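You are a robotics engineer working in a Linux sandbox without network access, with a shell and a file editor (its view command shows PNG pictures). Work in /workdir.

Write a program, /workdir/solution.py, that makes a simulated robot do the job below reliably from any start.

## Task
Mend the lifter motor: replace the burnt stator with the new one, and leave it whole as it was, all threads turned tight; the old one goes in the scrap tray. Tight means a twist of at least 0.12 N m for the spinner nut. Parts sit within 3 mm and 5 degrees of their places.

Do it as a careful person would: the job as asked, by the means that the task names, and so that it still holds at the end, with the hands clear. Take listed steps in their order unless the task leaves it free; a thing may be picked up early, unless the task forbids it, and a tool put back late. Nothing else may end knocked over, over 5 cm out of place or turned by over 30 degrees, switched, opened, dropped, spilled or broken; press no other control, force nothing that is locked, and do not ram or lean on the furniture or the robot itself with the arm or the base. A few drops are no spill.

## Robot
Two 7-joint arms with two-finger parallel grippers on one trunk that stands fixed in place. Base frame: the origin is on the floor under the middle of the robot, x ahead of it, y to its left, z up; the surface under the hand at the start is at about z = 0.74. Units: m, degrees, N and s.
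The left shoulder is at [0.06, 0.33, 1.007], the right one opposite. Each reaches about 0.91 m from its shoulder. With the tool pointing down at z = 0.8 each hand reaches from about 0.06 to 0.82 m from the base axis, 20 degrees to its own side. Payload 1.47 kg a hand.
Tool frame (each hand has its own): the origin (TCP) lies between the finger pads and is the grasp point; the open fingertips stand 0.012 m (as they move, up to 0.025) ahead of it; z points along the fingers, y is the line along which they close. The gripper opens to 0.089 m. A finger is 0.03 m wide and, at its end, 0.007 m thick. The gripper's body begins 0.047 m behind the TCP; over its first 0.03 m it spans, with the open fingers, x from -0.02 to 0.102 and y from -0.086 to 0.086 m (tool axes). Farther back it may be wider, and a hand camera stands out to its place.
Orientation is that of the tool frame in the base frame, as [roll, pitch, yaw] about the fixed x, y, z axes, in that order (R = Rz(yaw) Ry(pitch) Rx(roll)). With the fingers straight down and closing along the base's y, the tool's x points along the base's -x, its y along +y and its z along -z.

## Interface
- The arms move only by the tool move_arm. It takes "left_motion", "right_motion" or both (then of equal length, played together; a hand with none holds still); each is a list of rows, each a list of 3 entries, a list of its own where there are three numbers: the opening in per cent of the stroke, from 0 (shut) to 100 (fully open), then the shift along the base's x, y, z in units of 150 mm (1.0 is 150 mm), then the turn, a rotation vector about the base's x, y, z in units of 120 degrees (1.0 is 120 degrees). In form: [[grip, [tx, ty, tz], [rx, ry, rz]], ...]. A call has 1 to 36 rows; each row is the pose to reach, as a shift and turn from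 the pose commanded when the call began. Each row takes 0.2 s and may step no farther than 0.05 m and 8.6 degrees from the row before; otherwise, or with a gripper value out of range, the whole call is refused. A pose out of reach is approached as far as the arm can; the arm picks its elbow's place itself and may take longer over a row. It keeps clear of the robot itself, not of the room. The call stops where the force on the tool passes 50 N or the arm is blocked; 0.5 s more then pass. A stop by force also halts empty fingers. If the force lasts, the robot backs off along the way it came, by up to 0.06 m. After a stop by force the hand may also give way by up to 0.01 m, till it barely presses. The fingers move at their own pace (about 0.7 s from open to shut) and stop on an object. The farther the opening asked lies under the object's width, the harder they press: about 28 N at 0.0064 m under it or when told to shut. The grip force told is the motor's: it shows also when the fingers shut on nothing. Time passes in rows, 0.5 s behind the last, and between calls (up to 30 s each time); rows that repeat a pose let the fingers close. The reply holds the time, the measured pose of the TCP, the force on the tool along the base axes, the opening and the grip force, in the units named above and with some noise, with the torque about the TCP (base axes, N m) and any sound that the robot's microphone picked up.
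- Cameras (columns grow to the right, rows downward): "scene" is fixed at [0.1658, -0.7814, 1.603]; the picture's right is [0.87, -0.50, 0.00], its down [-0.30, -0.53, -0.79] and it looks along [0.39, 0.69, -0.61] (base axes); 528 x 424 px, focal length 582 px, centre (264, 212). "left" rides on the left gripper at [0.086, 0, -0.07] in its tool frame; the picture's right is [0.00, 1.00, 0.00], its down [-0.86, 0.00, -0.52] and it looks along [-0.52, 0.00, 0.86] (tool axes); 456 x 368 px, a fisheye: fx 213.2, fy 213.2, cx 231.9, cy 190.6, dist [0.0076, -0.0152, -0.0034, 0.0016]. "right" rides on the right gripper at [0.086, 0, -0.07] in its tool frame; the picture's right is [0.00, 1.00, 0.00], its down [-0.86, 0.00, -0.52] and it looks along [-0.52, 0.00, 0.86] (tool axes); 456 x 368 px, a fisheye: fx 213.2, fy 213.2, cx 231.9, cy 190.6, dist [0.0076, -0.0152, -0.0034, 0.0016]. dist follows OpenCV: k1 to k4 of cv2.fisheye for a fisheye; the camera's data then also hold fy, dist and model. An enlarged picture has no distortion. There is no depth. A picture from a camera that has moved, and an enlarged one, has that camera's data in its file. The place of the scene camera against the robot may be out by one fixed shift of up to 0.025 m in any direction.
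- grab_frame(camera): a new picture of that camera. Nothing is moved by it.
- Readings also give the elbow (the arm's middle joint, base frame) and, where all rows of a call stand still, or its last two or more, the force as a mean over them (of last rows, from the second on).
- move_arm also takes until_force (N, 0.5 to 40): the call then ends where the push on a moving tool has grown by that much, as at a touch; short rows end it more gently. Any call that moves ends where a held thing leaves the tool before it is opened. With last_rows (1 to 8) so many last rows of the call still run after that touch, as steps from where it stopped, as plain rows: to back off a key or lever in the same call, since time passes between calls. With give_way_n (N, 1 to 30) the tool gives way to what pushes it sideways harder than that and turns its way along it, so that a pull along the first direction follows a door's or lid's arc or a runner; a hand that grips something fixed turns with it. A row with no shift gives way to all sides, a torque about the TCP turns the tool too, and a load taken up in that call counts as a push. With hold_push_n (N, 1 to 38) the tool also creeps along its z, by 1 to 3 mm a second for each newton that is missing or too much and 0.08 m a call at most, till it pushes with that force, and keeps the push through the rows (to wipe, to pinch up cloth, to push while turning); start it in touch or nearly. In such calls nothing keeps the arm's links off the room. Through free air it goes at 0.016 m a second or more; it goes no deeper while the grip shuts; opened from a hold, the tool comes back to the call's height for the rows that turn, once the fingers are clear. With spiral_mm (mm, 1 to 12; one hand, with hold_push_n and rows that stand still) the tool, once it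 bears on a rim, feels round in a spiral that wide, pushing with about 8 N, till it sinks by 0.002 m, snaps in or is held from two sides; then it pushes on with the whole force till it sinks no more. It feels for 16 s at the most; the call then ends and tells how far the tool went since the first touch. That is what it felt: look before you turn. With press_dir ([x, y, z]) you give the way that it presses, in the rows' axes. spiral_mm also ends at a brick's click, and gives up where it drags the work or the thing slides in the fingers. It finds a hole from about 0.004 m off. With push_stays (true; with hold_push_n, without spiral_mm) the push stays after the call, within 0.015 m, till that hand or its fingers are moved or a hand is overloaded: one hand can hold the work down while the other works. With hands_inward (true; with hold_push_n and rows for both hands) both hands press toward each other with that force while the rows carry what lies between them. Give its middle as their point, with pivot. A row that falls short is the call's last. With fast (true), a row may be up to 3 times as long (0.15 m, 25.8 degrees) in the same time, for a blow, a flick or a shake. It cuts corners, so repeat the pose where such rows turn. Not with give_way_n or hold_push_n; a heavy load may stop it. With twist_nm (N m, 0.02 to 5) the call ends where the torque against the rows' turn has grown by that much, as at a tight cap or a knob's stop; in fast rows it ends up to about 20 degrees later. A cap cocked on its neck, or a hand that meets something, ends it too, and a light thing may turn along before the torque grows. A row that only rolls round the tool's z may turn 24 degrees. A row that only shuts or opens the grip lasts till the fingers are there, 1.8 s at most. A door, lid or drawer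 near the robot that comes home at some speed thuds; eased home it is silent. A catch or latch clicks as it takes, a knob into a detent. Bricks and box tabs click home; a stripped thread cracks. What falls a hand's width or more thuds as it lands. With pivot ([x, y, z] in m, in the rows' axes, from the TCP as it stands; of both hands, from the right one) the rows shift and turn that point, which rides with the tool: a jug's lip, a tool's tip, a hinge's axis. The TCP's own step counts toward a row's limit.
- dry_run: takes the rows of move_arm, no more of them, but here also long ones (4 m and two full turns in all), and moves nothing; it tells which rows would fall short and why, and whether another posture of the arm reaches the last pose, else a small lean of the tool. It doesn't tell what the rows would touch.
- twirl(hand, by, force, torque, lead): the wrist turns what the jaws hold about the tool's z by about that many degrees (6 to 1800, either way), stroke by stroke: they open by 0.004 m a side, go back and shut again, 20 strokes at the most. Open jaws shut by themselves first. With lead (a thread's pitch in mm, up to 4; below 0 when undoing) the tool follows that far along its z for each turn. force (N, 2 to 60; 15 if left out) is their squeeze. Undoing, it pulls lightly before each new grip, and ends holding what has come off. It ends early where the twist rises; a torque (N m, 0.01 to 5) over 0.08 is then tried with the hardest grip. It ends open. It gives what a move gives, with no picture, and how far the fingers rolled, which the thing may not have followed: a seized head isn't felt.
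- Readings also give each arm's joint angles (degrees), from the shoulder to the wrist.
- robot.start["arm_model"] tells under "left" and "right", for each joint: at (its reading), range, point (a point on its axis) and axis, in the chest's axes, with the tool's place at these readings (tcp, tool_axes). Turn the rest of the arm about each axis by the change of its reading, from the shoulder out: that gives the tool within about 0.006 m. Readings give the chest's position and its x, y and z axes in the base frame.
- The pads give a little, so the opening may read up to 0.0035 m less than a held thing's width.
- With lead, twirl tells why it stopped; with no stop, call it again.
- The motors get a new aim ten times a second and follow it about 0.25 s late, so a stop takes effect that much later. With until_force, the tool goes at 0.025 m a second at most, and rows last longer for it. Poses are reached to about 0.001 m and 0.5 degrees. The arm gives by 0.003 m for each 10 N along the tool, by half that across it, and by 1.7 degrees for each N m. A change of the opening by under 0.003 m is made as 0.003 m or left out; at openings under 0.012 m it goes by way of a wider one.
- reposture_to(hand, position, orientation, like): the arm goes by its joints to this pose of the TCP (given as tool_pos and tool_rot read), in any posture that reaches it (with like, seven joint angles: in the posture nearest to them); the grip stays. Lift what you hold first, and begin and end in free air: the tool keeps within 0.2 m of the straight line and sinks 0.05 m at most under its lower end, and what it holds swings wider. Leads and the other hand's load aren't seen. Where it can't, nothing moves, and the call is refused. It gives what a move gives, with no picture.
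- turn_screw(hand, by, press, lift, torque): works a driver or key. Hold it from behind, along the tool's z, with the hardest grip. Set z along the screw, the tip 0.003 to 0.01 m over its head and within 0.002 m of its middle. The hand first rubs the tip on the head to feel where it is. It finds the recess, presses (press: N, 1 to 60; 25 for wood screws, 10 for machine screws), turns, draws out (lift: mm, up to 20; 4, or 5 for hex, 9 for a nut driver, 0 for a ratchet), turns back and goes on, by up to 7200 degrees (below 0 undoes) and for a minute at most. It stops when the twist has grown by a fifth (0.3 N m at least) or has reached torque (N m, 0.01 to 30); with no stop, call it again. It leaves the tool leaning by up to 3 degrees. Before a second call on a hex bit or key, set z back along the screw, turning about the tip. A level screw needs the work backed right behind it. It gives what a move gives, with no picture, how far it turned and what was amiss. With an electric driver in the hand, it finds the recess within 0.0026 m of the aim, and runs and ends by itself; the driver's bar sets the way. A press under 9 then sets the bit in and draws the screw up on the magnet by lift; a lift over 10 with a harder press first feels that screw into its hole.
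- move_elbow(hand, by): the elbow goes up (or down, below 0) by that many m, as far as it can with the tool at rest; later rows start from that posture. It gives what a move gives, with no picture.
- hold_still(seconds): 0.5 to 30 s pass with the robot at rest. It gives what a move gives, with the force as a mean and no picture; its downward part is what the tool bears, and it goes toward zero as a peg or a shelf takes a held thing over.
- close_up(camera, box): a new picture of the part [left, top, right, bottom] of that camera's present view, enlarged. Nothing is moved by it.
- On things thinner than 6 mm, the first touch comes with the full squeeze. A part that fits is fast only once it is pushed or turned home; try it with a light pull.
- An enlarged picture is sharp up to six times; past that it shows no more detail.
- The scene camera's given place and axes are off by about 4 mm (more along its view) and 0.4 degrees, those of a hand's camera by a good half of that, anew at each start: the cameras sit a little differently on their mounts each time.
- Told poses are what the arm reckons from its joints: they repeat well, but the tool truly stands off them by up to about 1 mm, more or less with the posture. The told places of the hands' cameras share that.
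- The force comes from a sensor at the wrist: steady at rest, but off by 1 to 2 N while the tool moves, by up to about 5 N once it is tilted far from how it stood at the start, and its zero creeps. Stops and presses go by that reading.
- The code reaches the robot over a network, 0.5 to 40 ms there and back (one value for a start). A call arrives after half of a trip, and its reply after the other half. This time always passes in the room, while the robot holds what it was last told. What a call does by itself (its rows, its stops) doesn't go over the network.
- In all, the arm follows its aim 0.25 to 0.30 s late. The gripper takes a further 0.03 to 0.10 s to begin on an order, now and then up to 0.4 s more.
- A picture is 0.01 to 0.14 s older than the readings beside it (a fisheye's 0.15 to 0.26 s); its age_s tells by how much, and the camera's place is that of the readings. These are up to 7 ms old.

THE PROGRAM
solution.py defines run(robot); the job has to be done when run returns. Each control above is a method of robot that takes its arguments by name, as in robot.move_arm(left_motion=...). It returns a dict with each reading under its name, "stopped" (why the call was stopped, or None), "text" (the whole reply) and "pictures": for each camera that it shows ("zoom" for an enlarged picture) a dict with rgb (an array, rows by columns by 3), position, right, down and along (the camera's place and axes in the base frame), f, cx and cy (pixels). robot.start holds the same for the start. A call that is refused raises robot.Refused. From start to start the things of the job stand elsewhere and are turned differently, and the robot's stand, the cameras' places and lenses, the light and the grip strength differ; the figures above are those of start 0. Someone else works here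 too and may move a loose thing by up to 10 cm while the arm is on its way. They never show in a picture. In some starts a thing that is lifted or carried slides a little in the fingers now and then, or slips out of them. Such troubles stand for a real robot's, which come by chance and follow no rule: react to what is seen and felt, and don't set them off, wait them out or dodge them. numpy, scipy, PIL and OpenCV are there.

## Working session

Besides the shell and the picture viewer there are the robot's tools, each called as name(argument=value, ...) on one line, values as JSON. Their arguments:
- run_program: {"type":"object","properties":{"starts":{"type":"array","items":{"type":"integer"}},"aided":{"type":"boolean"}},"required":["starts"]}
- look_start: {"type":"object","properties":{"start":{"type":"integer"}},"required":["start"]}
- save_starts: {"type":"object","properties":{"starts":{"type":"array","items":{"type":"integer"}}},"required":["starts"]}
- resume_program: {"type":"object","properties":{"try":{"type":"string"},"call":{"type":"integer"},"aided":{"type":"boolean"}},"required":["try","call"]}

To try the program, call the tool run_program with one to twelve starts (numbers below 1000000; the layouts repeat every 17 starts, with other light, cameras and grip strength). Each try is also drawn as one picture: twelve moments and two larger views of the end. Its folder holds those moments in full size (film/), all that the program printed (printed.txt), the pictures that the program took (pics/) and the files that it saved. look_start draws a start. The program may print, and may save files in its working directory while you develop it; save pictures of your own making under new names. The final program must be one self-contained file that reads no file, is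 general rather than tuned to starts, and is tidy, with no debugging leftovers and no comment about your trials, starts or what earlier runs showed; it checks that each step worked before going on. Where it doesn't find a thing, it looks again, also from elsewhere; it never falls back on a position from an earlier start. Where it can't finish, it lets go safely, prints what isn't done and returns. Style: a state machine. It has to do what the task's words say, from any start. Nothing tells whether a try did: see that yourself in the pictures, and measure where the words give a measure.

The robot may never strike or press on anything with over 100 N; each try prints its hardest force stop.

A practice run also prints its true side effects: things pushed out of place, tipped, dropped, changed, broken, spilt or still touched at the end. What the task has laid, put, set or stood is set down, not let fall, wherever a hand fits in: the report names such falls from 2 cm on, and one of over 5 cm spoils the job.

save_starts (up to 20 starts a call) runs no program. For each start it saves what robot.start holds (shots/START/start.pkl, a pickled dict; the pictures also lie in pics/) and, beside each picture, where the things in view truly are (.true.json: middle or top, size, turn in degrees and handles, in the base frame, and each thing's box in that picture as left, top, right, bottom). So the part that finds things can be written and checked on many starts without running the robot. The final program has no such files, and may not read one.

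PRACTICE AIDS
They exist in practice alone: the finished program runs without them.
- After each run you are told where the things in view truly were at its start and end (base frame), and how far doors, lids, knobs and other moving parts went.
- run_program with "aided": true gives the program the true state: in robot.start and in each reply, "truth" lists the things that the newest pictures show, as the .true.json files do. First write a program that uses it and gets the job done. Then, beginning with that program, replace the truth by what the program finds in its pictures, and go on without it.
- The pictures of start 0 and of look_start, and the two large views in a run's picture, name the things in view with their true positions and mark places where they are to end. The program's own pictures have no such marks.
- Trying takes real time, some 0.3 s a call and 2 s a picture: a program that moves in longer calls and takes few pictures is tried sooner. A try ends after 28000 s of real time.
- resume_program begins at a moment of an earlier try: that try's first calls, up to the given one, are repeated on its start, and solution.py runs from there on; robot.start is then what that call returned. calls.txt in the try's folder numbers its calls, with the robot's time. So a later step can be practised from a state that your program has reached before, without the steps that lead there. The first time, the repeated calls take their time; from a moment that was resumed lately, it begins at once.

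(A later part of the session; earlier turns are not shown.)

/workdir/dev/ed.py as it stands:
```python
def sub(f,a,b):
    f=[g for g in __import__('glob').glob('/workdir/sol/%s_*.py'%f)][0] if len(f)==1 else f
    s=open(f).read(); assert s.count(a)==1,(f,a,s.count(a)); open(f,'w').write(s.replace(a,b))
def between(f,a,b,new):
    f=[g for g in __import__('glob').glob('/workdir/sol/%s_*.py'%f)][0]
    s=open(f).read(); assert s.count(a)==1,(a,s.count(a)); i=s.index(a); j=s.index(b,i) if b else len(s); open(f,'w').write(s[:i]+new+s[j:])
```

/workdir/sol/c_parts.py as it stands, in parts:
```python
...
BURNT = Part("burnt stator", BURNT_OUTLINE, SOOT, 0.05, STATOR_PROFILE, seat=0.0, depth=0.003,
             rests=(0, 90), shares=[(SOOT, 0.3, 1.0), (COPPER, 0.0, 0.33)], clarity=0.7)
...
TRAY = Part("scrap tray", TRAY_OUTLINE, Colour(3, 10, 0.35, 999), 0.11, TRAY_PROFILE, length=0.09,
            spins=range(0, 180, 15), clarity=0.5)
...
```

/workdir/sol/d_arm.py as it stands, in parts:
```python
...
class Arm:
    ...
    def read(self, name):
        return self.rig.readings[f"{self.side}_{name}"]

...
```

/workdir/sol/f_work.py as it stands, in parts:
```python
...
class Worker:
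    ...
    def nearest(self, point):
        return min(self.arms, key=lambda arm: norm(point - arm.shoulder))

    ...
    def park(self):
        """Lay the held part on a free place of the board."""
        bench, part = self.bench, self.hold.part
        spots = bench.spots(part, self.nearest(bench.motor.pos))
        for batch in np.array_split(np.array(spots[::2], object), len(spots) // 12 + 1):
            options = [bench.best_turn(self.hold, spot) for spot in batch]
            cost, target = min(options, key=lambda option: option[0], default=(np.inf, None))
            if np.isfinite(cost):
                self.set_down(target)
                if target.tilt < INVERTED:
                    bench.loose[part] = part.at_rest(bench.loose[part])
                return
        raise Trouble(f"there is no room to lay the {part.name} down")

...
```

```bash
cd /workdir && cat > /tmp/e.py <<'EOF'
exec(open('dev/ed.py').read())
sub('f', '''        spots = bench.spots(part, self.nearest(bench.motor.pos))
''', '''        bound_for = bench.loose.get(TRAY, bench.motor) if part is BURNT else bench.motor
        spots = bench.spots(part, self.nearest(bound_for.pos))
''')
EOF
python /tmp/e.py; cat dev/build.py; cat dev/dbg.py | head -120; ls -d */ | head -30; ls runs 2>/dev/null | tail -3
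```

```text
# build.py [clean] | [RUN N] [exp.py]
import sys,glob,pickle,base64
s=''.join(open(f).read() for f in sorted(glob.glob('/workdir/sol/?_*.py')))
a=sys.argv[1:]
if a!=['clean']:
    s+=open('/workdir/dev/dbg.py').read()
    if a and not a[0].endswith('.py'):
        snap=pickle.load(open(glob.glob('/workdir/runs/%s*/dbg.pkl'%a[0])[0],'rb'))[0][int(a[1])]
        s+='_RESUME=%r\n'%base64.b64encode(pickle.dumps(snap))
    if a and a[-1].endswith('.py'): s+=open(a[-1]).read()
open('/workdir/solution.py','w').write(s); compile(s,'s','exec'); print(len(s.split('\n')),'lines')


# ---- DEV ONLY
import pickle as _pk, base64 as _b64, sys as _sys, traceback as _tb, builtins as _bi
np.set_printoptions(precision=4,suppress=True,linewidth=200)
_log=open('log.txt','w'); _N=[0]; _T={}; _FITS=[]; _SNAP={}
def log(*a): _log.write(' '.join(map(str,a))+'\n'); _log.flush()
def print(*a): log('PRINT',*a); _bi.print(*a)
_PARTS={p.name:p for p in OLD_BUILD+[NEW,TRAY]}
_TN={'spinner nut':'spinner nut','washer':'propeller washer','propeller':'lifter propeller','bell':'motor bell','burnt stator':'burnt stator','new stator':'new stator','scrap tray':'scrap tray'}
_ON={id(p.outline):p.name for p in _PARTS.values()}; _ON[id(POST_OUTLINE)]='post'; _ON[id(BOARD_OUTLINE)]='board'
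_call=Rig.call
def _c(self,control,**kw):
    _N[0]+=1
    try: rep=_call(self,control,**kw)
    except Trouble as e: log(_N[0],'REFUSED',e); raise
    t=rep.get('truth')
    for o in (t['things'] if isinstance(t,dict) else t or []):
        if 'centre' in o: _T[o['name']]=o
    if control=='close_up': _c.pic=rep['pictures']['zoom']; return rep
    h=kw.get('hand') or ('left' if 'left_motion' in kw else 'right')
    if h+'_tool_pos' in rep:
        extra=[l[:150] for l in rep['text'].split('\n') if not l.startswith(('left','right','chest','time','stopped'))]
        f=_sys._getframe(1); names=[]
        while f and len(names)<3:
            if f.f_code.co_name not in('<module>','play','<genexpr>','_h','run'): names.append(f.f_code.co_name)
            f=f.f_back
        log(' ',_N[0],'<'.join(names),h[0].upper(),len(kw.get(h+'_motion',[])),rep[h+'_tool_pos'],rep[h+'_tool_rot'],'J7',rep[h+'_joint angles'][6],'E%.2f'%rep[h+'_elbow'][2],'F',rep.get(h+'_mean force',rep[h+'_wrist_force']),'g',rep[h+'_finger_gap'],{k:v for k,v in kw.items() if 'motion' not in k and k!='hand'} or '',('STOP '+rep['stopped'][:(60 if 'as much as was asked' in rep['stopped'] else 300)]) if rep['stopped'] else '',extra or '')
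    return rep
Rig.call=_c
_R=[]; _L=['']
_refine=refine
def refine(*a,**k): f=_refine(*a,**k); _R.append(f); return f
_likeliest=likeliest
def likeliest(fits,m): f=_likeliest(fits,m); _L[0]=(_L[0]+' ')*(m>0.1)+'/'.join('%.2f%s'%(g.support,'*'*(g is f)) for g in fits); return f
def _err(part,p):
    o=_T.get(_TN[part.name]); return 'err %s tt %s'%(np.round((p.raised(part.height/2).pos-o['centre'])/MM,1),o['tilt']) if o else ''
_match=match
def match(outline,view,guesses,*a,**k):
    fit=_match(outline,view,guesses,*a,**k); nm=_ON.get(id(outline),'finger'); p=fit.pose; s=''
    if nm in _PARTS and _TN[nm] in _T:
        o=_T[_TN[nm]]; s='err %s true tilt %s yaw %s'%(np.round((p.raised(_PARTS[nm].height/2).pos-o['centre'])/MM,1),o['tilt'],o['yaw'])
    log(' ',_N[0],'FIT',_sys._getframe(1).f_code.co_name,nm,'%.2f'%fit.support,p.pos,'tilt %.1f yaw %.1f'%(p.tilt,p.yaw),'moved',np.round((p.pos-guesses[0].pos)/MM,1),s)
    im=np.clip(view.rgb[:,:,::-1],0,255).astype(np.uint8).copy()
    for u,w in view.project(outline.trace(p,view)[0]):
        if abs(u)<2000 and abs(w)<2000: cv2.circle(im,(int(round(u)),int(round(w))),1,(0,255,0),-1)
    cv2.putText(im,'%d %s %.2f'%(_N[0],nm,fit.support),(3,18),0,0.65,(0,255,255),2)
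    if not _FITS or _FITS[-1]['n']!=_N[0] or fit.support>_FITS[-1]['sup']: cv2.imwrite('fit_%03d.jpg'%_N[0],im); _FITS[:]=[f for f in _FITS if f['n']!=_N[0]]; _FITS.append(dict(sup=fit.support,pic=dict(_c.pic,rgb=cv2.imencode('.png',np.asarray(_c.pic['rgb']))[1]),guess=(guesses[0].pos,guesses[0].rot),n=_N[0],name=nm,eye=view.eye,tool=(view.tool.pos,view.tool.rot),pose=(p.pos,p.rot),truth=dict(_T),by=_sys._getframe(1).f_code.co_name))
    return fit
def _dump(j):
    b=j.bench; P=lambda p:(p.pos,p.rot)
    return dict(motor=b.motor and P(b.motor),mounted=[p.name for p in b.mounted],loose={p.name:P(v) for p,v in b.loose.items()},yaws={p.name:v for p,v in b.yaws.items()},done=[s.name for s in j.done],
        arms=[dict(posture=a.posture,mount=P(a.mount),told=a.told_mounts,balance=a.balance,opening=a.opening,aim=P(a.aim),lens={k:(v if k!='rgb' else np.zeros(v.shape[:2]+(0,))) for k,v in a.lens.items()}) for a in j.arms],
        start={k:j.rig.robot.start[k] for k in('arm_model','chest position','chest axes')},n=_N[0],slack=b.slackness,py=j.propeller_yaw,heard=j.rig.heard)
def run(robot):
    S=_pk.loads(_b64.b64decode(_RESUME)) if _RESUME else None
    if S:
        robot.start.update(S['start']); robot.start['pictures']={s:a['lens'] for s,a in zip(('left','right'),S['arms'])}; _N[0]=S['n']
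    j=Job(robot)
    if S:
        b=j.bench; b.motor=Pose(*S['motor']); b.mounted=[_PARTS[n] for n in S['mounted']]; b.loose={_PARTS[n]:Pose(*v) for n,v in S['loose'].items()}
        b.yaws={_PARTS[n]:v for n,v in S['yaws'].items()}; b.slackness=S['slack']; j.done={State[n] for n in S['done']}; j.propeller_yaw=S.get('py',90.0); j.rig.heard=S.get('heard','')
        for a,d in zip(j.arms,S['arms']): a.posture=d.get('posture',[93.6,-26.3,-68.6,117.8,-25.5,74.0,0.0]); a.mount=Pose(*d['mount']); a.told_mounts=d['told']; a.opening=d['opening']; a.balance=d.get('balance',a.balance); a.aim=Pose(*d['aim'])
    def wrapped(state,fn):
        def _h(part):
            _SNAP[_N[0]]=_dump(j); log('STATE' if state is not State.REVIEW else ' state',_N[0],state.name,part.name,'t',j.rig.readings['time'])
            return fn(part)
        return _h
    _ms=j.measure_seat
    def ms(arm,part):
        _R.clear(); r=_ms(arm,part); f=max(_R,key=lambda f:f.support)
        log(' ',_N[0],'SEAT',part.name,r,'mounted' if part in j.bench.mounted else 'not','%.2f rise %.1f yaw %.1f'%(f.support,(f.pose.pos[2]-j.bench.motor.pos[2]-part.seat)/MM,j.bench.yaws[part]),'true',_T.get(_TN[part.name],{}).get('foot_top_z')); return r
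    j.measure_seat=ms
    _iv=j.inverted
    def iv(arm,part,pose):
        _R.clear(); r=_iv(arm,part,pose)
        if _R: log(' ',_N[0],'BEVEL',part.name,'%.2f'%_R[-1].support,'true tilt',_T.get(_TN[part.name],{}).get('tilt'))
        return r
    j.inverted=iv
    _rg=Bench.righting
    def rg(self,part,arms):
        p=_rg(self,part,arms); t=p and self.loose[part]@p.grip; log('  RIGHTING',part.name,p and (round(p.cost),p.arm.side,'head',round(heading_of(t.rot)),'lean',round(angle_between(t.axis,-UP)*np.sign(t.rot[2,0])),'to tilt',round(p.stance.tilt))); return p
    Bench.righting=rg
    _mh=j.measure_hold
    def mh():
        a=j.hold.pose; r=_mh(); b=j.hold.pose; log('  HOLD',j.hold.part.name,r,_L[0],'shift',np.round((b.pos-a.pos)/MM,1),'turn %.1f'%angle_between(a.axis,b.axis),_err(j.hold.part,j.hold.arm.pose@b)); return r
    j.measure_hold=mh
    _fd=j.find
    def fd(part):
        a=j.bench.loose.get(part); _fd(part); b=j.bench.pose(part); log('  FOUND',part.name,b.pos,'tilt %.0f'%b.tilt,_L[0],'was',a and np.round((a.pos-b.pos)/MM),_err(part,b))
    j.find=fd
    _plan=Bench.plan
    def plan(self,part,*a,**k):
        p=_plan(self,part,*a,**k); log('  PLAN',part.name,p and (float(round(p.cost,1)),p.arm.side,'head',round(heading_of((self.pose(part)@p.grip).rot)),'lean',round(angle_between(p.grip.axis,-UP)),'off',round(p.grip.inverse().pos[0]*1000),'turn',float(p.turn))); return p
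    Bench.plan=plan
    j.handlers[State.SEARCH]=j.find; j.handlers={s:wrapped(s,f) for s,f in j.handlers.items()}
    try: _EXPERIMENT(j) if _EXPERIMENT else j.run()
    except BaseException: print(_tb.format_exc()[-1500:])
    log('END',_N[0],j.rig.readings['time'])
    _pk.dump((_SNAP,_FITS),open('dbg.pkl','wb'))
_RESUME=None; _EXPERIMENT=None
dev/
pics/
runs/
shots/
sol/
sol_022/
start0/
036_start123
036_start207
036_start209
```

```bash
cd /workdir && cat dev/lg.sh; W=200 dev/lg.sh 036_start120 170 230 'FIT' | head -60
```

```text
#!/bin/bash
# lg.sh RUN [from] [to] [pattern to drop]
f=$(ls -d /workdir/runs/$1* | head -1)/log.txt
awk -v a=${2:-0} -v b=${3:-99999} '{ if ($1+0>0) n=$1+0; else if ($1=="STATE") n=$2+0; if (n>=a && n<=b) print }' $f | grep -v -E "${4:-move<travel}" | sed -e 's/np.float64//g; s/STOP stopped in row \([0-9]*\) ([a-z]* hand): the force on the tool changed.*\(\[.*\]\)$/TOUCH\1 \2/; s/STOP stopped in row \([0-9]*\) ([a-z]* hand): the force on the tool changed.*/TOUCH\1/; s/until_force/uf/; s/true tilt/tt/; s/  */ /g' | cut -c1-${W:-210}
 170 move<recover<_EXPERIMENT L 4 [0.7355, 0.1824, 0.8446] [-179.8, -30.0, -15.7] J7 1.7 E1.22 F [0.11, -0.2, -0.11] g 0.0 
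 state 170 REVIEW burnt stator t 595.1
 171 move<travel<travel L 8 [0.6125, 0.2082, 0.9839] [-179.7, -25.3, -12.8] J7 0.5 E1.30 F [-0.35, -0.13, 0.08] g 0.0889 
 174 move<travel<travel L 7 [0.6363, 0.213, 0.8539] [-179.7, -25.1, -11.8] J7 6.6 E1.27 F [0.26, -0.16, -0.25] g 0.0889 
 FOUND propeller [0.6902 0.2247 0.7537] tilt 0 0.81*/0.81*/0.84 was [-0. -0. 0.] err [ 0.2 0.7 -0.3] tt 178
 177 move<travel<travel L 7 [0.74, 0.1804, 0.8763] [179.9, -0.1, -12.5] J7 2.5 E1.13 F [-0.23, 0.17, 0.18] g 0.0889 
 178 SEAT burnt stator True mounted 0.72 rise 0.7 yaw -0.5 true [0.778, 0.792]
 FOUND burnt stator [0.7403 0.1805 0.7778] tilt 0 0.81*/0.81*/0.84 was None err [ 0.3 1.5 -0.2] tt 0
STATE 178 SCRAP burnt stator t 601.7
 PLAN burnt stator (59.5, 'left', 'head', -15, 'lean', 30, 'off', -11, 'turn', -90.0)
 179 move<travel<travel L 8 [0.7351, 0.1823, 0.8446] [180.0, -30.3, -15.7] J7 2.2 E1.22 F [0.13, -0.31, 0.25] g 0.0451 
 181 move<reach<take L 4 [0.7349, 0.1814, 0.8444] [-180.0, -30.3, -16.8] J7 0.8 E1.22 F [0.17, -0.23, 0.12] g 0.0451 
 182 feel<reach<take L 17 [0.7352, 0.182, 0.81] [180.0, -30.3, -16.7] J7 1.3 E1.20 F [0.16, -0.14, 0.03] g 0.0451 {'uf': 4} 
 183 grip<grasp<take L 4 [0.7352, 0.182, 0.8101] [-180.0, -30.3, -16.8] J7 1.3 E1.20 F [0.1, -0.17, 0.05] g 0.0337 
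 184 feel<lift<lift L 6 [0.7353, 0.1819, 0.8176] [180.0, -30.3, -16.7] J7 1.1 E1.20 F [0.13, -0.15, -0.56] g 0.0337 {'uf': 8} 
 185 move<lift<lift L 7 [0.7352, 0.1824, 0.8442] [180.0, -30.3, -16.7] J7 0.7 E1.22 F [0.18, -0.2, -0.46] g 0.0337 
 186 move<travel<travel L 10 [0.6981, -0.0738, 0.8446] [180.0, -30.2, 18.1] J7 65.3 E1.13 F [0.18, -0.37, -0.57] g 0.0337 
PRINT Setback while trying to lay the burnt stator in the scrap tray: the hand has no room in the tray.
 188 move<travel<travel L 14 [0.6454, 0.36, 0.844] [-179.6, -30.3, -0.2] J7 2.2 E1.27 F [0.01, -0.09, -0.39] g 0.0337 
 189 feel<lower<set_down L 13 [0.645, 0.3598, 0.8073] [-179.6, -30.3, -0.2] J7 3.2 E1.25 F [0.05, -0.26, -0.37] g 0.0337 {'uf': 6} 
 HOLD burnt stator True 0.76*/0.80 0.76*/0.81 shift [0. 0.1 0. ] turn 0.0 err [0.4 0.8 0.7] tt 0
 191 feel<set_down<park L 25 [0.6452, 0.3604, 0.7862] [-179.6, -30.3, -0.2] J7 3.3 E1.24 F [-0.1, -0.2, 0.3] g 0.0337 {'uf': 3} TOUCH18
 192 grip<release<set_down L 4 [0.6452, 0.3604, 0.7862] [-179.6, -30.3, -0.2] J7 3.3 E1.24 F [-0.01, -0.17, 0.07] g 0.0449 
 193 move<set_down<park L 5 [0.6449, 0.3602, 0.8444] [-179.6, -30.3, -0.2] J7 2.1 E1.27 F [-0.19, -0.22, 0.0] g 0.0449 
 state 193 REVIEW burnt stator t 631.9
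 194 move<travel<travel L 9 [0.6124, 0.2086, 0.9837] [-179.7, -25.3, -12.7] J7 1.2 E1.30 F [-0.19, -0.25, 0.14] g 0.0889 
 197 move<travel<travel L 7 [0.636, 0.2136, 0.8542] [-179.8, -25.4, -11.6] J7 11.3 E1.27 F [0.26, -0.12, -0.06] g 0.0889 
 FOUND propeller [0.69 0.2246 0.7541] tilt 0 0.80*/0.80*/0.85 was [ 0. 0. -0.] err [-0. 0.6 0.1] tt 178
STATE 199 SCRAP burnt stator t 636.3
 PLAN burnt stator None
 PLAN burnt stator (3.3, 'left', 'head', -30, 'lean', 0, 'off', 0, 'turn', 0.0)
 200 move<travel<travel L 9 [0.65, 0.3606, 0.8443] [179.8, -0.4, -30.3] J7 -26.2 E1.23 F [-0.11, 0.26, -0.02] g 0.0449 
 202 move<reach<take L 4 [0.65, 0.3606, 0.8443] [179.8, -0.4, -30.2] J7 -26.1 E1.23 F [-0.05, -0.07, -0.12] g 0.0449 
 203 feel<lower<reach L 12 [0.65, 0.3602, 0.8113] [179.8, -0.3, -30.3] J7 -25.5 E1.22 F [-0.2, 0.03, -0.04] g 0.0449 {'uf': 6} 
 205 move<reach<take L 4 [0.6501, 0.3602, 0.8114] [179.8, -0.4, -30.3] J7 -25.5 E1.22 F [-0.15, 0.02, 0.02] g 0.0449 
 206 feel<reach<take L 15 [0.6508, 0.3604, 0.7816] [179.8, -0.4, -30.2] J7 -24.9 E1.21 F [-0.13, 0.05, 0.05] g 0.0449 {'uf': 4} 
 207 grip<grasp<take L 4 [0.6508, 0.3604, 0.7817] [179.8, -0.4, -30.2] J7 -24.9 E1.21 F [-0.26, 0.05, 0.08] g 0.0337 
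 208 move<lift<lift L 5 [0.6508, 0.3601, 0.8444] [179.8, -0.4, -30.2] J7 -26.3 E1.23 F [-0.44, 0.12, -0.46] g 0.0337 
 209 move<travel<travel L 4 [0.6507, 0.3602, 0.8443] [179.8, -0.4, -30.2] J7 -26.3 E1.23 F [-0.21, 0.07, -0.67] g 0.0337 
 210 feel<lower<set_down L 14 [0.6501, 0.3603, 0.8034] [179.8, -0.4, -30.2] J7 -24.8 E1.22 F [-0.16, -0.08, -0.51] g 0.0337 {'uf': 6} 
 HOLD burnt stator True 0.76*/0.78 0.76*/0.80 shift [-0.3 -0. -0. ] turn 0.0 err [-0.1 1.3 0. ] tt 0
 212 feel<set_down<park L 25 [0.6505, 0.3603, 0.7818] [179.8, -0.4, -30.2] J7 -24.3 E1.21 F [-0.1, 0.0, 0.1] g 0.0337 {'uf': 3} TOUCH17
 213 grip<release<set_down L 4 [0.6505, 0.3603, 0.7818] [179.8, -0.4, -30.3] J7 -24.3 E1.21 F [-0.17, -0.02, -0.07] g 0.0449 
 214 move<set_down<park L 5 [0.6503, 0.36, 0.8445] [180.0, -0.1, -30.2] J7 -25.6 E1.23 F [-0.63, 0.03, -0.05] g 0.0449 
 state 214 REVIEW burnt stator t 664.9
 215 move<travel<travel L 9 [0.6117, 0.2082, 0.984] [179.9, -25.3, -12.6] J7 0.7 E1.30 F [-0.13, -0.44, 0.2] g 0.0889 
 218 move<travel<travel L 7 [0.6362, 0.2125, 0.854] [180.0, -25.3, -11.7] J7 13.6 E1.27 F [0.38, -0.19, -0.28] g 0.0889 
 FOUND propeller [0.6902 0.2245 0.7541] tilt 0 0.84*/0.84*/0.85 was [-0. 0. -0.] err [0.2 0.5 0.1] tt 178
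STATE 220 SCRAP burnt stator t 669.4
 PLAN burnt stator None
 PLAN burnt stator (3.3, 'left', 'head', -30, 'lean', 0, 'off', 0, 'turn', 0.0)
 221 move<travel<travel L 9 [0.6499, 0.3606, 0.8437] [180.0, -0.2, -30.5] J7 -23.6 E1.23 F [-0.28, 0.25, -0.18] g 0.0449 
 223 move<reach<take L 4 [0.6499, 0.3606, 0.8437] [180.0, -0.2, -30.0] J7 -23.1 E1.23 F [-0.29, -0.03, -0.13] g 0.0449 
 224 feel<lower<reach L 12 [0.6499, 0.3598, 0.8116] [180.0, -0.2, -30.0] J7 -22.2 E1.22 F [-0.19, 0.02, -0.04] g 0.0449 {'uf': 6} 
 226 feel<reach<take L 15 [0.65, 0.3595, 0.7817] [180.0, -0.1, -30.0] J7 -21.4 E1.21 F [-0.17, -0.15, -0.25] g 0.0449 {'uf': 4} 
 227 grip<grasp<take L 4 [0.6502, 0.3596, 0.7819] [180.0, -0.2, -30.0] J7 -21.5 E1.21 F [-0.36, -0.18, -0.18] g 0.0337 
 228 move<lift<lift L 5 [0.6502, 0.3597, 0.844] [180.0, -0.2, -30.0] J7 -23.3 E1.23 F [-0.35, -0.17, -0.44] g 0.0337 
 229 move<travel<travel L 4 [0.6508, 0.3606, 0.8438] [180.0, -0.2, -30.0] J7 -23.4 E1.23 F [-0.2, -0.14, -0.73] g 0.0337 
 230 feel<lower<set_down L 14 [0.6498, 0.3605, 0.8035] [180.0, -0.2, -30.0] J7 -22.4 E1.22 F [-0.23, -0.17, -0.53] g 0.0337 {'uf': 6} 
```

```bash
cd /workdir && python dev/build.py 036_start120 178
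```

```text
1807 lines
```

resume_program(try="036_start120", call=178, aided=true)

```text
start 120: the program ran to its end; ended at 1076 s after 213 calls; force stops 0; side effects: none; picture: runs/037_start120/film.png
truly, at the start (base frame, m): new stator middle [0.708, 0.103, 0.761], turned 44.0 degrees; lifter propeller middle [0.74, 0.18, 0.808], turned -90.0 degrees; propeller washer middle [0.74, 0.18, 0.816], turned -90.0 degrees; motor bell middle [0.74, 0.18, 0.804], turned -90.0 degrees; spinner nut middle [0.74, 0.18, 0.832], turned -90.0 degrees; scrap tray top [0.751, -0.054, 0.754], turned -57.0 degrees; scrap tray middle [0.751, -0.056, 0.762], turned -57.0 degrees; orange crew t-shirt middle [0.498, -0.4, 0.77], its own corners (two of the hem, then the upper outer ends) [[0.421, -0.379, 0.742], [0.487, -0.429, 0.745], [0.486, -0.486, 0.741], [0.443, -0.311, 0.741]], the middle of its top edge [0.597, -0.425, 0.749], 18% lying open
truly, at the end (base frame, m): new stator middle [0.74, 0.181, 0.785], turned 118.0 degrees; lifter propeller middle [0.741, 0.18, 0.808], turned -92.0 degrees; propeller washer middle [0.741, 0.181, 0.816], turned -63.0 degrees; motor bell middle [0.74, 0.18, 0.804], turned -90.0 degrees; spinner nut middle [0.74, 0.18, 0.832], turned 145.0 degrees; burnt stator middle [0.751, -0.059, 0.76], turned -42.0 degrees; scrap tray top [0.751, -0.057, 0.754], turned -58.0 degrees; orange crew t-shirt middle [0.498, -0.4, 0.77], its own corners (two of the hem, then the upper outer ends) [[0.421, -0.379, 0.742], [0.487, -0.429, 0.745], [0.486, -0.486, 0.741], [0.443, -0.311, 0.741]], the middle of its top edge [0.597, -0.425, 0.749], 18% lying open; motor boom middle [0.74, 0.246, 0.774], turned -90.0 degrees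; motor repair board middle [0.74, 0.18, 0.755], turned -90.0 degrees
Setback while trying to lay the burnt stator in the scrap tray: the hand has no room in the tray.
The motor is mended, and the burnt stator lies in the scrap tray.
```

```bash
cd /workdir && python dev/build.py
```

```text
1806 lines
```

run_program(starts=[300,301,302,303,304,305,306,307,308,309,310,311])

```text
start 300: the program ran to its end; ended at 776 s after 289 calls; force stops 0; side effects: none; picture: runs/038_start300/film.png
truly, at the start (base frame, m): new stator middle [0.715, 0.163, 0.761], turned -23.0 degrees; lifter propeller middle [0.64, 0.18, 0.808], turned -90.0 degrees; propeller washer middle [0.64, 0.18, 0.816], turned -90.0 degrees; motor bell middle [0.64, 0.18, 0.804], turned -90.0 degrees; spinner nut middle [0.64, 0.18, 0.832], turned -90.0 degrees; scrap tray top [0.677, -0.037, 0.756], turned 179.0 degrees; scrap tray middle [0.677, -0.04, 0.763], turned 179.0 degrees; orange crew t-shirt middle [0.398, -0.4, 0.77], its own corners (two of the hem, then the upper outer ends) [[0.321, -0.379, 0.742], [0.387, -0.429, 0.745], [0.386, -0.486, 0.741], [0.343, -0.311, 0.741]], the middle of its top edge [0.497, -0.425, 0.749], 18% lying open; motor boom middle [0.64, 0.246, 0.774], turned -90.0 degrees; motor repair board middle [0.64, 0.18, 0.755], turned -90.0 degrees
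truly, at the end (base frame, m): new stator middle [0.64, 0.18, 0.785], turned -59.0 degrees; lifter propeller middle [0.641, 0.18, 0.808], turned -90.0 degrees; propeller washer middle [0.64, 0.18, 0.816], turned -82.0 degrees; motor bell middle [0.64, 0.18, 0.804], turned -89.0 degrees; spinner nut middle [0.64, 0.18, 0.832], turned -16.0 degrees; burnt stator middle [0.677, -0.057, 0.757], turned 136.0 degrees; scrap tray top [0.677, -0.04, 0.755], turned 180.0 degrees; orange crew t-shirt middle [0.398, -0.4, 0.77], its own corners (two of the hem, then the upper outer ends) [[0.321, -0.379, 0.742], [0.387, -0.429, 0.745], [0.386, -0.486, 0.741], [0.343, -0.311, 0.741]], the middle of its top edge [0.497, -0.425, 0.749], 18% lying open; motor boom middle [0.64, 0.246, 0.774], turned -90.0 degrees; motor repair board middle [0.64, 0.18, 0.755], turned -90.0 degrees; scrap tray middle [0.677, -0.042, 0.762], turned 180.0 degrees
The motor is mended, and the burnt stator lies in the scrap tray.

start 301: the program ran to its end; ended at 797 s after 295 calls; force stops 0; side effects: none; picture: runs/038_start301/film.png
truly, at the start (base frame, m): new stator middle [0.737, 0.085, 0.761], turned 35.0 degrees; lifter propeller middle [0.64, 0.13, 0.808], turned -90.0 degrees; propeller washer middle [0.64, 0.13, 0.816], turned -90.0 degrees; motor bell middle [0.64, 0.13, 0.804], turned -90.0 degrees; spinner nut middle [0.64, 0.13, 0.832], turned -90.0 degrees; scrap tray top [0.644, -0.098, 0.754], turned -176.0 degrees; scrap tray middle [0.644, -0.1, 0.761], turned -176.0 degrees; motor boom middle [0.64, 0.195, 0.774], turned -90.0 degrees; motor repair board middle [0.64, 0.13, 0.755], turned -90.0 degrees
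truly, at the end (base frame, m): new stator middle [0.641, 0.13, 0.785], turned 61.0 degrees; lifter propeller middle [0.641, 0.13, 0.808], turned -89.0 degrees; propeller washer middle [0.641, 0.13, 0.816], turned -81.0 degrees; motor bell middle [0.64, 0.13, 0.804], turned -90.0 degrees; spinner nut middle [0.64, 0.13, 0.832], turned -6.0 degrees; burnt stator middle [0.645, -0.103, 0.759], turned 137.0 degrees; scrap tray top [0.644, -0.1, 0.753], turned -178.0 degrees; orange crew t-shirt middle [0.398, -0.45, 0.77], its own corners (two of the hem, then the upper outer ends) [[0.321, -0.429, 0.742], [0.387, -0.479, 0.745], [0.386, -0.536, 0.741], [0.343, -0.361, 0.741]], the middle of its top edge [0.497, -0.475, 0.749], 18% lying open; motor boom middle [0.64, 0.195, 0.774], turned -90.0 degrees; motor repair board middle [0.641, 0.13, 0.755], turned -90.0 degrees; scrap tray middle [0.644, -0.102, 0.761], turned -178.0 degrees
Setback while trying to fit the spinner nut: the left arm stopped in row 5 (left hand): the held thing left the tool; the commanded pose is now the measured one.
The motor is mended, and the burnt stator lies in the scrap tray.

start 302: the program ran to its end; ended at 790 s after 282 calls; force stops 0; side effects: none; picture: runs/038_start302/film.png
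truly, at the start (base frame, m): new stator middle [0.682, -0.141, 0.755], turned 50.0 degrees; lifter propeller middle [0.69, 0.08, 0.808], turned -90.0 degrees; propeller washer middle [0.69, 0.08, 0.816], turned -90.0 degrees; motor bell middle [0.69, 0.08, 0.804], turned -90.0 degrees; spinner nut middle [0.69, 0.08, 0.832], turned -90.0 degrees; scrap tray top [0.769, -0.013, 0.758], turned 41.0 degrees; motor boom middle [0.69, 0.146, 0.774], turned -90.0 degrees; orange crew t-shirt middle [0.449, -0.5, 0.77], its own corners (two of the hem, then the upper outer ends) [[0.371, -0.479, 0.742], [0.437, -0.529, 0.745], [0.436, -0.586, 0.741], [0.393, -0.411, 0.741]], the middle of its top edge [0.547, -0.525, 0.749], 18% lying open
truly, at the end (base frame, m): new stator middle [0.69, 0.081, 0.785], turned -179.0 degrees; lifter propeller middle [0.69, 0.08, 0.808], turned -89.0 degrees; propeller washer middle [0.689, 0.08, 0.816], turned -84.0 degrees; motor bell middle [0.69, 0.081, 0.804], turned -91.0 degrees; spinner nut middle [0.69, 0.081, 0.832], turned -151.0 degrees; burnt stator middle [0.77, -0.013, 0.765], turned -110.0 degrees; scrap tray top [0.769, -0.013, 0.758], turned 41.0 degrees; orange crew t-shirt middle [0.449, -0.5, 0.77], its own corners (two of the hem, then the upper outer ends) [[0.371, -0.479, 0.742], [0.437, -0.529, 0.745], [0.436, -0.586, 0.741], [0.393, -0.411, 0.741]], the middle of its top edge [0.547, -0.525, 0.749], 18% lying open; motor boom middle [0.69, 0.146, 0.774], turned -90.0 degrees; motor repair board middle [0.69, 0.08, 0.755], turned -90.0 degrees; video plug middle [0.503, 0.708, 0.746], turned 90.0 degrees
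The motor is mended, and the burnt stator lies in the scrap tray.

start 303: the program ran to its end; ended at 772 s after 295 calls; force stops 0; side effects: none; picture: runs/038_start303/film.png
truly, at the start (base frame, m): new stator middle [0.777, 0.205, 0.761], turned -26.0 degrees; lifter propeller middle [0.69, 0.18, 0.808], turned -90.0 degrees; propeller washer middle [0.69, 0.18, 0.816], turned -90.0 degrees; motor bell middle [0.69, 0.18, 0.804], turned -90.0 degrees; spinner nut middle [0.69, 0.18, 0.832], turned -90.0 degrees; scrap tray top [0.703, 0.013, 0.758], turned 84.0 degrees; scrap tray middle [0.703, 0.013, 0.766], turned 84.0 degrees; motor boom middle [0.69, 0.246, 0.774], turned -90.0 degrees; orange crew t-shirt middle [0.448, -0.4, 0.77], its own corners (two of the hem, then the upper outer ends) [[0.371, -0.379, 0.742], [0.437, -0.429, 0.745], [0.436, -0.486, 0.741], [0.393, -0.311, 0.741]], the middle of its top edge [0.547, -0.425, 0.749], 18% lying open; motor repair board middle [0.69, 0.18, 0.755], turned -90.0 degrees
truly, at the end (base frame, m): new stator middle [0.69, 0.18, 0.785], turned -61.0 degrees; lifter propeller middle [0.69, 0.18, 0.808], turned -90.0 degrees; propeller washer middle [0.69, 0.18, 0.816], turned -83.0 degrees; motor bell middle [0.69, 0.18, 0.804], turned 150.0 degrees; spinner nut middle [0.69, 0.18, 0.832], turned -154.0 degrees; burnt stator middle [0.704, 0.013, 0.765], turned -81.0 degrees; scrap tray top [0.703, 0.013, 0.758], turned 84.0 degrees; orange crew t-shirt middle [0.448, -0.4, 0.77], its own corners (two of the hem, then the upper outer ends) [[0.371, -0.379, 0.742], [0.437, -0.429, 0.745], [0.436, -0.486, 0.741], [0.393, -0.311, 0.741]], the middle of its top edge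 [0.547, -0.425, 0.749], 18% lying open; motor boom middle [0.69, 0.246, 0.774], turned -90.0 degrees; motor repair board middle [0.69, 0.18, 0.755], turned -90.0 degrees
Setback while trying to fit the bell: the bell is no longer where it was.
The motor is mended, and the burnt stator lies in the scrap tray.

start 304: the program ran to its end; ended at 975 s after 492 calls; force stops 0; side effects: none; picture: runs/038_start304/film.png
truly, at the start (base frame, m): new stator middle [0.596, -0.008, 0.761], turned -161.0 degrees; lifter propeller middle [0.64, 0.08, 0.808], turned -90.0 degrees; propeller washer middle [0.64, 0.08, 0.816], turned -90.0 degrees; motor bell middle [0.64, 0.08, 0.804], turned -90.0 degrees; spinner nut middle [0.64, 0.08, 0.832], turned -90.0 degrees; scrap tray top [0.598, -0.117, 0.758], turned 8.0 degrees; scrap tray middle [0.598, -0.117, 0.766], turned 8.0 degrees; motor repair board middle [0.64, 0.08, 0.755], turned -90.0 degrees; motor boom middle [0.64, 0.145, 0.774], turned -90.0 degrees; orange crew t-shirt middle [0.398, -0.5, 0.77], its own corners (two of the hem, then the upper outer ends) [[0.321, -0.479, 0.742], [0.387, -0.529, 0.745], [0.386, -0.586, 0.741], [0.343, -0.411, 0.741]], the middle of its top edge [0.497, -0.525, 0.749], 18% lying open
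truly, at the end (base frame, m): new stator middle [0.641, 0.079, 0.785], turned -150.0 degrees; lifter propeller middle [0.691, 0.129, 0.759], turned -87.0 degrees; propeller washer middle [0.55, 0.029, 0.757], turned -97.0 degrees; motor bell middle [0.612, 0.125, 0.773], turned -70.0 degrees; spinner nut middle [0.551, 0.199, 0.766], turned 27.0 degrees; burnt stator middle [0.599, -0.118, 0.765], turned -142.0 degrees; scrap tray top [0.598, -0.117, 0.758], turned 8.0 degrees; orange crew t-shirt middle [0.398, -0.5, 0.77], its own corners (two of the hem, then the upper outer ends) [[0.321, -0.479, 0.742], [0.387, -0.529, 0.745], [0.386, -0.586, 0.741], [0.343, -0.411, 0.741]], the middle of its top edge [0.497, -0.525, 0.749], 18% lying open; motor boom middle [0.64, 0.145, 0.774], turned -90.0 degrees; scrap tray middle [0.598, -0.117, 0.766], turned 8.0 degrees; motor repair board middle [0.64, 0.08, 0.755], turned -90.0 degrees; video plug middle [0.454, 0.708, 0.746], turned 90.0 degrees
Setback while trying to fit the bell: the left arm stopped in row 8 (left hand): the held thing left the tool; the commanded pose is now the measured one.
Setback while trying to stand the bell up: the bell is no longer where it was.
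Setback while trying to stand the bell up: the bell is no longer where it was.
Setback while trying to stand the bell up: the bell is no longer where it was.
Setback while trying to stand the bell up: the bell is no longer where it was.
Setback while trying to stand the bell up: the bell is no longer where it was.
Setback while trying to stand the bell up: the bell is no longer where it was.
Setback while trying to stand the bell up: the bell is no longer where it was.
Setback while trying to stand the bell up: the bell is no longer where it was.
Not done: could not stand the bell up, nor do what follows.

start 305: the program ran to its end; ended at 773 s after 280 calls; force stops 0; side effects: none; picture: runs/038_start305/film.png
truly, at the start (base frame, m): new stator middle [0.641, 0.005, 0.761], turned -170.0 degrees; lifter propeller middle [0.64, 0.13, 0.808], turned -90.0 degrees; propeller washer middle [0.64, 0.13, 0.816], turned -90.0 degrees; motor bell middle [0.64, 0.13, 0.804], turned -90.0 degrees; spinner nut middle [0.64, 0.13, 0.832], turned -90.0 degrees; scrap tray top [0.734, -0.065, 0.758], turned -19.0 degrees; motor boom middle [0.64, 0.195, 0.774], turned -90.0 degrees; motor repair board middle [0.64, 0.13, 0.755], turned -90.0 degrees; scrap tray middle [0.734, -0.065, 0.766], turned -19.0 degrees; orange crew t-shirt middle [0.398, -0.45, 0.77], its own corners (two of the hem, then the upper outer ends) [[0.321, -0.429, 0.742], [0.387, -0.479, 0.745], [0.386, -0.536, 0.741], [0.343, -0.361, 0.741]], the middle of its top edge [0.497, -0.475, 0.749], 18% lying open
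truly, at the end (base frame, m): new stator middle [0.641, 0.13, 0.785], turned -179.0 degrees; lifter propeller middle [0.641, 0.13, 0.808], turned -89.0 degrees; propeller washer middle [0.64, 0.13, 0.816], turned -82.0 degrees; motor bell middle [0.64, 0.13, 0.804], turned -90.0 degrees; spinner nut middle [0.64, 0.13, 0.832], turned -14.0 degrees; burnt stator middle [0.735, -0.065, 0.765], turned -49.0 degrees; scrap tray top [0.734, -0.065, 0.758], turned -19.0 degrees; orange crew t-shirt middle [0.398, -0.45, 0.77], its own corners (two of the hem, then the upper outer ends) [[0.321, -0.429, 0.742], [0.387, -0.479, 0.745], [0.386, -0.536, 0.741], [0.343, -0.361, 0.741]], the middle of its top edge [0.497, -0.475, 0.749], 18% lying open; motor boom middle [0.64, 0.196, 0.774], turned -90.0 degrees; motor repair board middle [0.641, 0.13, 0.755], turned -90.0 degrees
The motor is mended, and the burnt stator lies in the scrap tray.

start 306: the program ran to its end; ended at 769 s after 275 calls; force stops 0; side effects: none; picture: runs/038_start306/film.png
truly, at the start (base frame, m): new stator middle [0.596, -0.175, 0.761], turned 148.0 degrees; lifter propeller middle [0.64, 0.03, 0.808], turned -90.0 degrees; propeller washer middle [0.64, 0.03, 0.816], turned -90.0 degrees; motor bell middle [0.64, 0.03, 0.804], turned -90.0 degrees; spinner nut middle [0.64, 0.03, 0.832], turned -90.0 degrees; scrap tray top [0.704, -0.086, 0.758], turned 122.0 degrees; motor boom middle [0.64, 0.096, 0.774], turned -90.0 degrees; motor repair board middle [0.64, 0.03, 0.755], turned -90.0 degrees; scrap tray middle [0.704, -0.086, 0.766], turned 122.0 degrees
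truly, at the end (base frame, m): new stator middle [0.641, 0.03, 0.785], turned 180.0 degrees; lifter propeller middle [0.641, 0.031, 0.808], turned -90.0 degrees; propeller washer middle [0.641, 0.031, 0.816], turned -98.0 degrees; motor bell middle [0.64, 0.03, 0.804], turned -90.0 degrees; spinner nut middle [0.64, 0.03, 0.832], turned -136.0 degrees; burnt stator middle [0.705, -0.085, 0.765], turned -87.0 degrees; scrap tray top [0.704, -0.086, 0.758], turned 122.0 degrees; orange crew t-shirt middle [0.399, -0.55, 0.77], its own corners (two of the hem, then the upper outer ends) [[0.321, -0.529, 0.742], [0.387, -0.579, 0.745], [0.386, -0.636, 0.741], [0.343, -0.461, 0.741]], the middle of its top edge [0.497, -0.575, 0.749], 18% lying open; motor boom middle [0.64, 0.096, 0.774], turned -90.0 degrees; video plug middle [0.453, 0.658, 0.746], turned 90.0 degrees; scrap tray middle [0.704, -0.086, 0.766], turned 122.0 degrees; motor repair board middle [0.64, 0.03, 0.755], turned -90.0 degrees
The motor is mended, and the burnt stator lies in the scrap tray.

start 307: the program ran to its end; ended at 930 s after 326 calls; force stops 0; side effects: none; picture: runs/038_start307/film.png
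truly, at the start (base frame, m): new stator middle [0.708, 0.103, 0.761], turned 44.0 degrees; lifter propeller middle [0.74, 0.18, 0.808], turned -90.0 degrees; propeller washer middle [0.74, 0.18, 0.816], turned -90.0 degrees; motor bell middle [0.74, 0.18, 0.804], turned -90.0 degrees; spinner nut middle [0.74, 0.18, 0.832], turned -90.0 degrees; scrap tray top [0.751, -0.054, 0.754], turned -57.0 degrees; scrap tray middle [0.751, -0.055, 0.762], turned -57.0 degrees; orange crew t-shirt middle [0.498, -0.4, 0.77], its own corners (two of the hem, then the upper outer ends) [[0.421, -0.379, 0.742], [0.487, -0.429, 0.745], [0.486, -0.486, 0.741], [0.443, -0.311, 0.741]], the middle of its top edge [0.597, -0.425, 0.749], 18% lying open
truly, at the end (base frame, m): new stator middle [0.74, 0.181, 0.785], turned 93.0 degrees; lifter propeller middle [0.741, 0.181, 0.808], turned -91.0 degrees; motor bell middle [0.74, 0.181, 0.804], turned -89.0 degrees; spinner nut middle [0.74, 0.181, 0.832], turned -60.0 degrees; burnt stator middle [0.754, -0.054, 0.761], turned -97.0 degrees; scrap tray top [0.751, -0.056, 0.754], turned -58.0 degrees; orange crew t-shirt middle [0.498, -0.4, 0.77], its own corners (two of the hem, then the upper outer ends) [[0.421, -0.379, 0.742], [0.487, -0.429, 0.745], [0.486, -0.486, 0.741], [0.443, -0.311, 0.741]], the middle of its top edge [0.597, -0.425, 0.749], 18% lying open; motor boom middle [0.74, 0.246, 0.774], turned -90.0 degrees; motor repair board middle [0.74, 0.18, 0.755], turned -90.0 degrees
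The motor is mended, and the burnt stator lies in the scrap tray.

start 308: the program ran to its end; ended at 798 s after 290 calls; force stops 0; side effects: none; picture: runs/038_start308/film.png
truly, at the start (base frame, m): new stator middle [0.689, -0.028, 0.761], turned -99.0 degrees; lifter propeller middle [0.69, 0.08, 0.808], turned -90.0 degrees; motor bell middle [0.69, 0.08, 0.804], turned -90.0 degrees; spinner nut middle [0.69, 0.08, 0.832], turned -90.0 degrees; scrap tray top [0.784, 0.0, 0.758], turned -147.0 degrees; orange crew t-shirt middle [0.449, -0.5, 0.77], its own corners (two of the hem, then the upper outer ends) [[0.371, -0.479, 0.742], [0.437, -0.529, 0.745], [0.436, -0.586, 0.741], [0.393, -0.411, 0.741]], the middle of its top edge [0.547, -0.525, 0.749], 18% lying open; motor boom middle [0.69, 0.146, 0.774], turned -90.0 degrees
truly, at the end (base frame, m): lifter propeller middle [0.69, 0.08, 0.808], turned -88.0 degrees; propeller washer middle [0.69, 0.08, 0.816], turned -83.0 degrees; motor bell middle [0.69, 0.08, 0.804], turned -90.0 degrees; spinner nut middle [0.69, 0.08, 0.832], turned 0.0 degrees; burnt stator middle [0.784, 0.0, 0.765], turned -117.0 degrees; scrap tray top [0.784, 0.0, 0.758], turned -147.0 degrees; orange crew t-shirt middle [0.449, -0.5, 0.77], its own corners (two of the hem, then the upper outer ends) [[0.371, -0.479, 0.742], [0.437, -0.529, 0.745], [0.436, -0.586, 0.741], [0.393, -0.411, 0.741]], the middle of its top edge [0.547, -0.525, 0.749], 18% lying open; motor boom middle [0.69, 0.146, 0.774], turned -90.0 degrees; motor repair board middle [0.69, 0.08, 0.755], turned -90.0 degrees; video plug middle [0.503, 0.708, 0.746], turned 90.0 degrees
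The motor is mended, and the burnt stator lies in the scrap tray.

start 309: the program ran to its end; ended at 877 s after 314 calls; force stops 0; side effects: none; picture: runs/038_start309/film.png
truly, at the start (base frame, m): new stator middle [0.682, -0.035, 0.761], turned -144.0 degrees; lifter propeller middle [0.69, 0.08, 0.808], turned -90.0 degrees; propeller washer middle [0.69, 0.08, 0.816], turned -90.0 degrees; motor bell middle [0.69, 0.08, 0.804], turned -90.0 degrees; spinner nut middle [0.69, 0.08, 0.832], turned -90.0 degrees; scrap tray top [0.773, -0.114, 0.758], turned 12.0 degrees; scrap tray middle [0.773, -0.114, 0.766], turned 12.0 degrees
truly, at the end (base frame, m): new stator middle [0.69, 0.079, 0.785], turned -149.0 degrees; lifter propeller middle [0.69, 0.079, 0.808], turned -89.0 degrees; propeller washer middle [0.69, 0.079, 0.816], turned -83.0 degrees; motor bell middle [0.69, 0.08, 0.804], turned -91.0 degrees; spinner nut middle [0.69, 0.08, 0.832], turned -3.0 degrees; burnt stator middle [0.774, -0.114, 0.765], turned -34.0 degrees; scrap tray top [0.773, -0.114, 0.758], turned 12.0 degrees; orange crew t-shirt middle [0.448, -0.5, 0.77], its own corners (two of the hem, then the upper outer ends) [[0.371, -0.479, 0.742], [0.437, -0.529, 0.745], [0.436, -0.586, 0.741], [0.393, -0.411, 0.741]], the middle of its top edge [0.547, -0.525, 0.749], 18% lying open; motor boom middle [0.69, 0.146, 0.774], turned -90.0 degrees; motor repair board middle [0.69, 0.08, 0.755], turned -90.0 degrees; video plug middle [0.504, 0.708, 0.746], turned 90.0 degrees
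The motor is mended, and the burnt stator lies in the scrap tray.

start 310: the program ran to its end; ended at 878 s after 357 calls; force stops 0; side effects: none; picture: runs/038_start310/film.png
truly, at the start (base frame, m): new stator middle [0.72, -0.189, 0.756], turned 40.0 degrees; lifter propeller middle [0.64, 0.03, 0.808], turned -90.0 degrees; propeller washer middle [0.64, 0.03, 0.816], turned -90.0 degrees; motor bell middle [0.64, 0.03, 0.804], turned -90.0 degrees; spinner nut middle [0.64, 0.03, 0.832], turned -90.0 degrees; scrap tray top [0.735, -0.081, 0.758], turned -5.0 degrees; motor boom middle [0.64, 0.096, 0.774], turned -90.0 degrees; motor repair board middle [0.64, 0.03, 0.755], turned -90.0 degrees; scrap tray middle [0.735, -0.081, 0.766], turned -5.0 degrees; orange crew t-shirt middle [0.399, -0.55, 0.77], its own corners (two of the hem, then the upper outer ends) [[0.321, -0.529, 0.742], [0.387, -0.579, 0.745], [0.386, -0.636, 0.741], [0.343, -0.461, 0.741]], the middle of its top edge [0.497, -0.575, 0.749], 18% lying open
truly, at the end (base frame, m): new stator middle [0.641, 0.031, 0.785], turned 151.0 degrees; lifter propeller middle [0.641, 0.03, 0.808], turned -89.0 degrees; propeller washer middle [0.64, 0.03, 0.816], turned -98.0 degrees; motor bell middle [0.64, 0.03, 0.804], turned -91.0 degrees; spinner nut middle [0.64, 0.03, 0.832], turned -95.0 degrees; burnt stator middle [0.736, -0.081, 0.765], turned -36.0 degrees; scrap tray top [0.735, -0.081, 0.758], turned -5.0 degrees; orange crew t-shirt middle [0.399, -0.55, 0.77], its own corners (two of the hem, then the upper outer ends) [[0.321, -0.529, 0.742], [0.387, -0.579, 0.745], [0.386, -0.636, 0.741], [0.343, -0.461, 0.741]], the middle of its top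 edge [0.497, -0.575, 0.749], 18% lying open; motor boom middle [0.64, 0.096, 0.774], turned -90.0 degrees; video plug middle [0.453, 0.658, 0.746], turned 90.0 degrees; motor repair board middle [0.64, 0.03, 0.755], turned -90.0 degrees; scrap tray middle [0.735, -0.081, 0.766], turned -5.0 degrees
The motor is mended, and the burnt stator lies in the scrap tray.

start 311: the program ran to its end; ended at 799 s after 303 calls; force stops 0; side effects: none; picture: runs/038_start311/film.png
truly, at the start (base frame, m): new stator middle [0.776, 0.071, 0.761], turned 101.0 degrees; lifter propeller middle [0.69, 0.08, 0.808], turned -90.0 degrees; propeller washer middle [0.69, 0.08, 0.816], turned -90.0 degrees; motor bell middle [0.69, 0.08, 0.804], turned -90.0 degrees; spinner nut middle [0.69, 0.08, 0.832], turned -90.0 degrees; scrap tray top [0.727, -0.155, 0.753], turned -16.0 degrees; motor boom middle [0.69, 0.146, 0.774], turned -90.0 degrees; motor repair board middle [0.69, 0.08, 0.755], turned -90.0 degrees; scrap tray middle [0.727, -0.156, 0.761], turned -16.0 degrees; orange crew t-shirt middle [0.449, -0.5, 0.77], its own corners (two of the hem, then the upper outer ends) [[0.371, -0.479, 0.742], [0.437, -0.529, 0.745], [0.436, -0.586, 0.741], [0.393, -0.411, 0.741]], the middle of its top edge [0.547, -0.525, 0.749], 18% lying open
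truly, at the end (base frame, m): new stator middle [0.69, 0.079, 0.785], turned 92.0 degrees; lifter propeller middle [0.69, 0.079, 0.808], turned -90.0 degrees; propeller washer middle [0.69, 0.079, 0.816], turned -83.0 degrees; motor bell middle [0.69, 0.08, 0.804], turned -90.0 degrees; spinner nut middle [0.69, 0.08, 0.832], turned -79.0 degrees; burnt stator middle [0.727, -0.157, 0.76], turned -105.0 degrees; scrap tray top [0.727, -0.157, 0.753], turned -15.0 degrees; orange crew t-shirt middle [0.449, -0.5, 0.77], its own corners (two of the hem, then the upper outer ends) [[0.371, -0.479, 0.742], [0.437, -0.529, 0.745], [0.436, -0.586, 0.741], [0.393, -0.411, 0.741]], the middle of its top edge [0.547, -0.525, 0.749], 18% lying open; motor boom middle [0.69, 0.145, 0.774], turned -90.0 degrees; scrap tray middle [0.727, -0.158, 0.761], turned -15.0 degrees; motor repair board middle [0.69, 0.08, 0.755], turned -90.0 degrees; video plug middle [0.503, 0.708, 0.746], turned 90.0 degrees
Setback while trying to unscrew the spinner nut: the left arm stopped in row 9 (left hand): the held thing left the tool; the commanded pose is now the measured one.
Setback while trying to lay the burnt stator in the scrap tray: the right arm stopped in row 7 (right hand): the held thing left the tool; the commanded pose is now the measured one.
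The motor is mended, and the burnt stator lies in the scrap tray.
```

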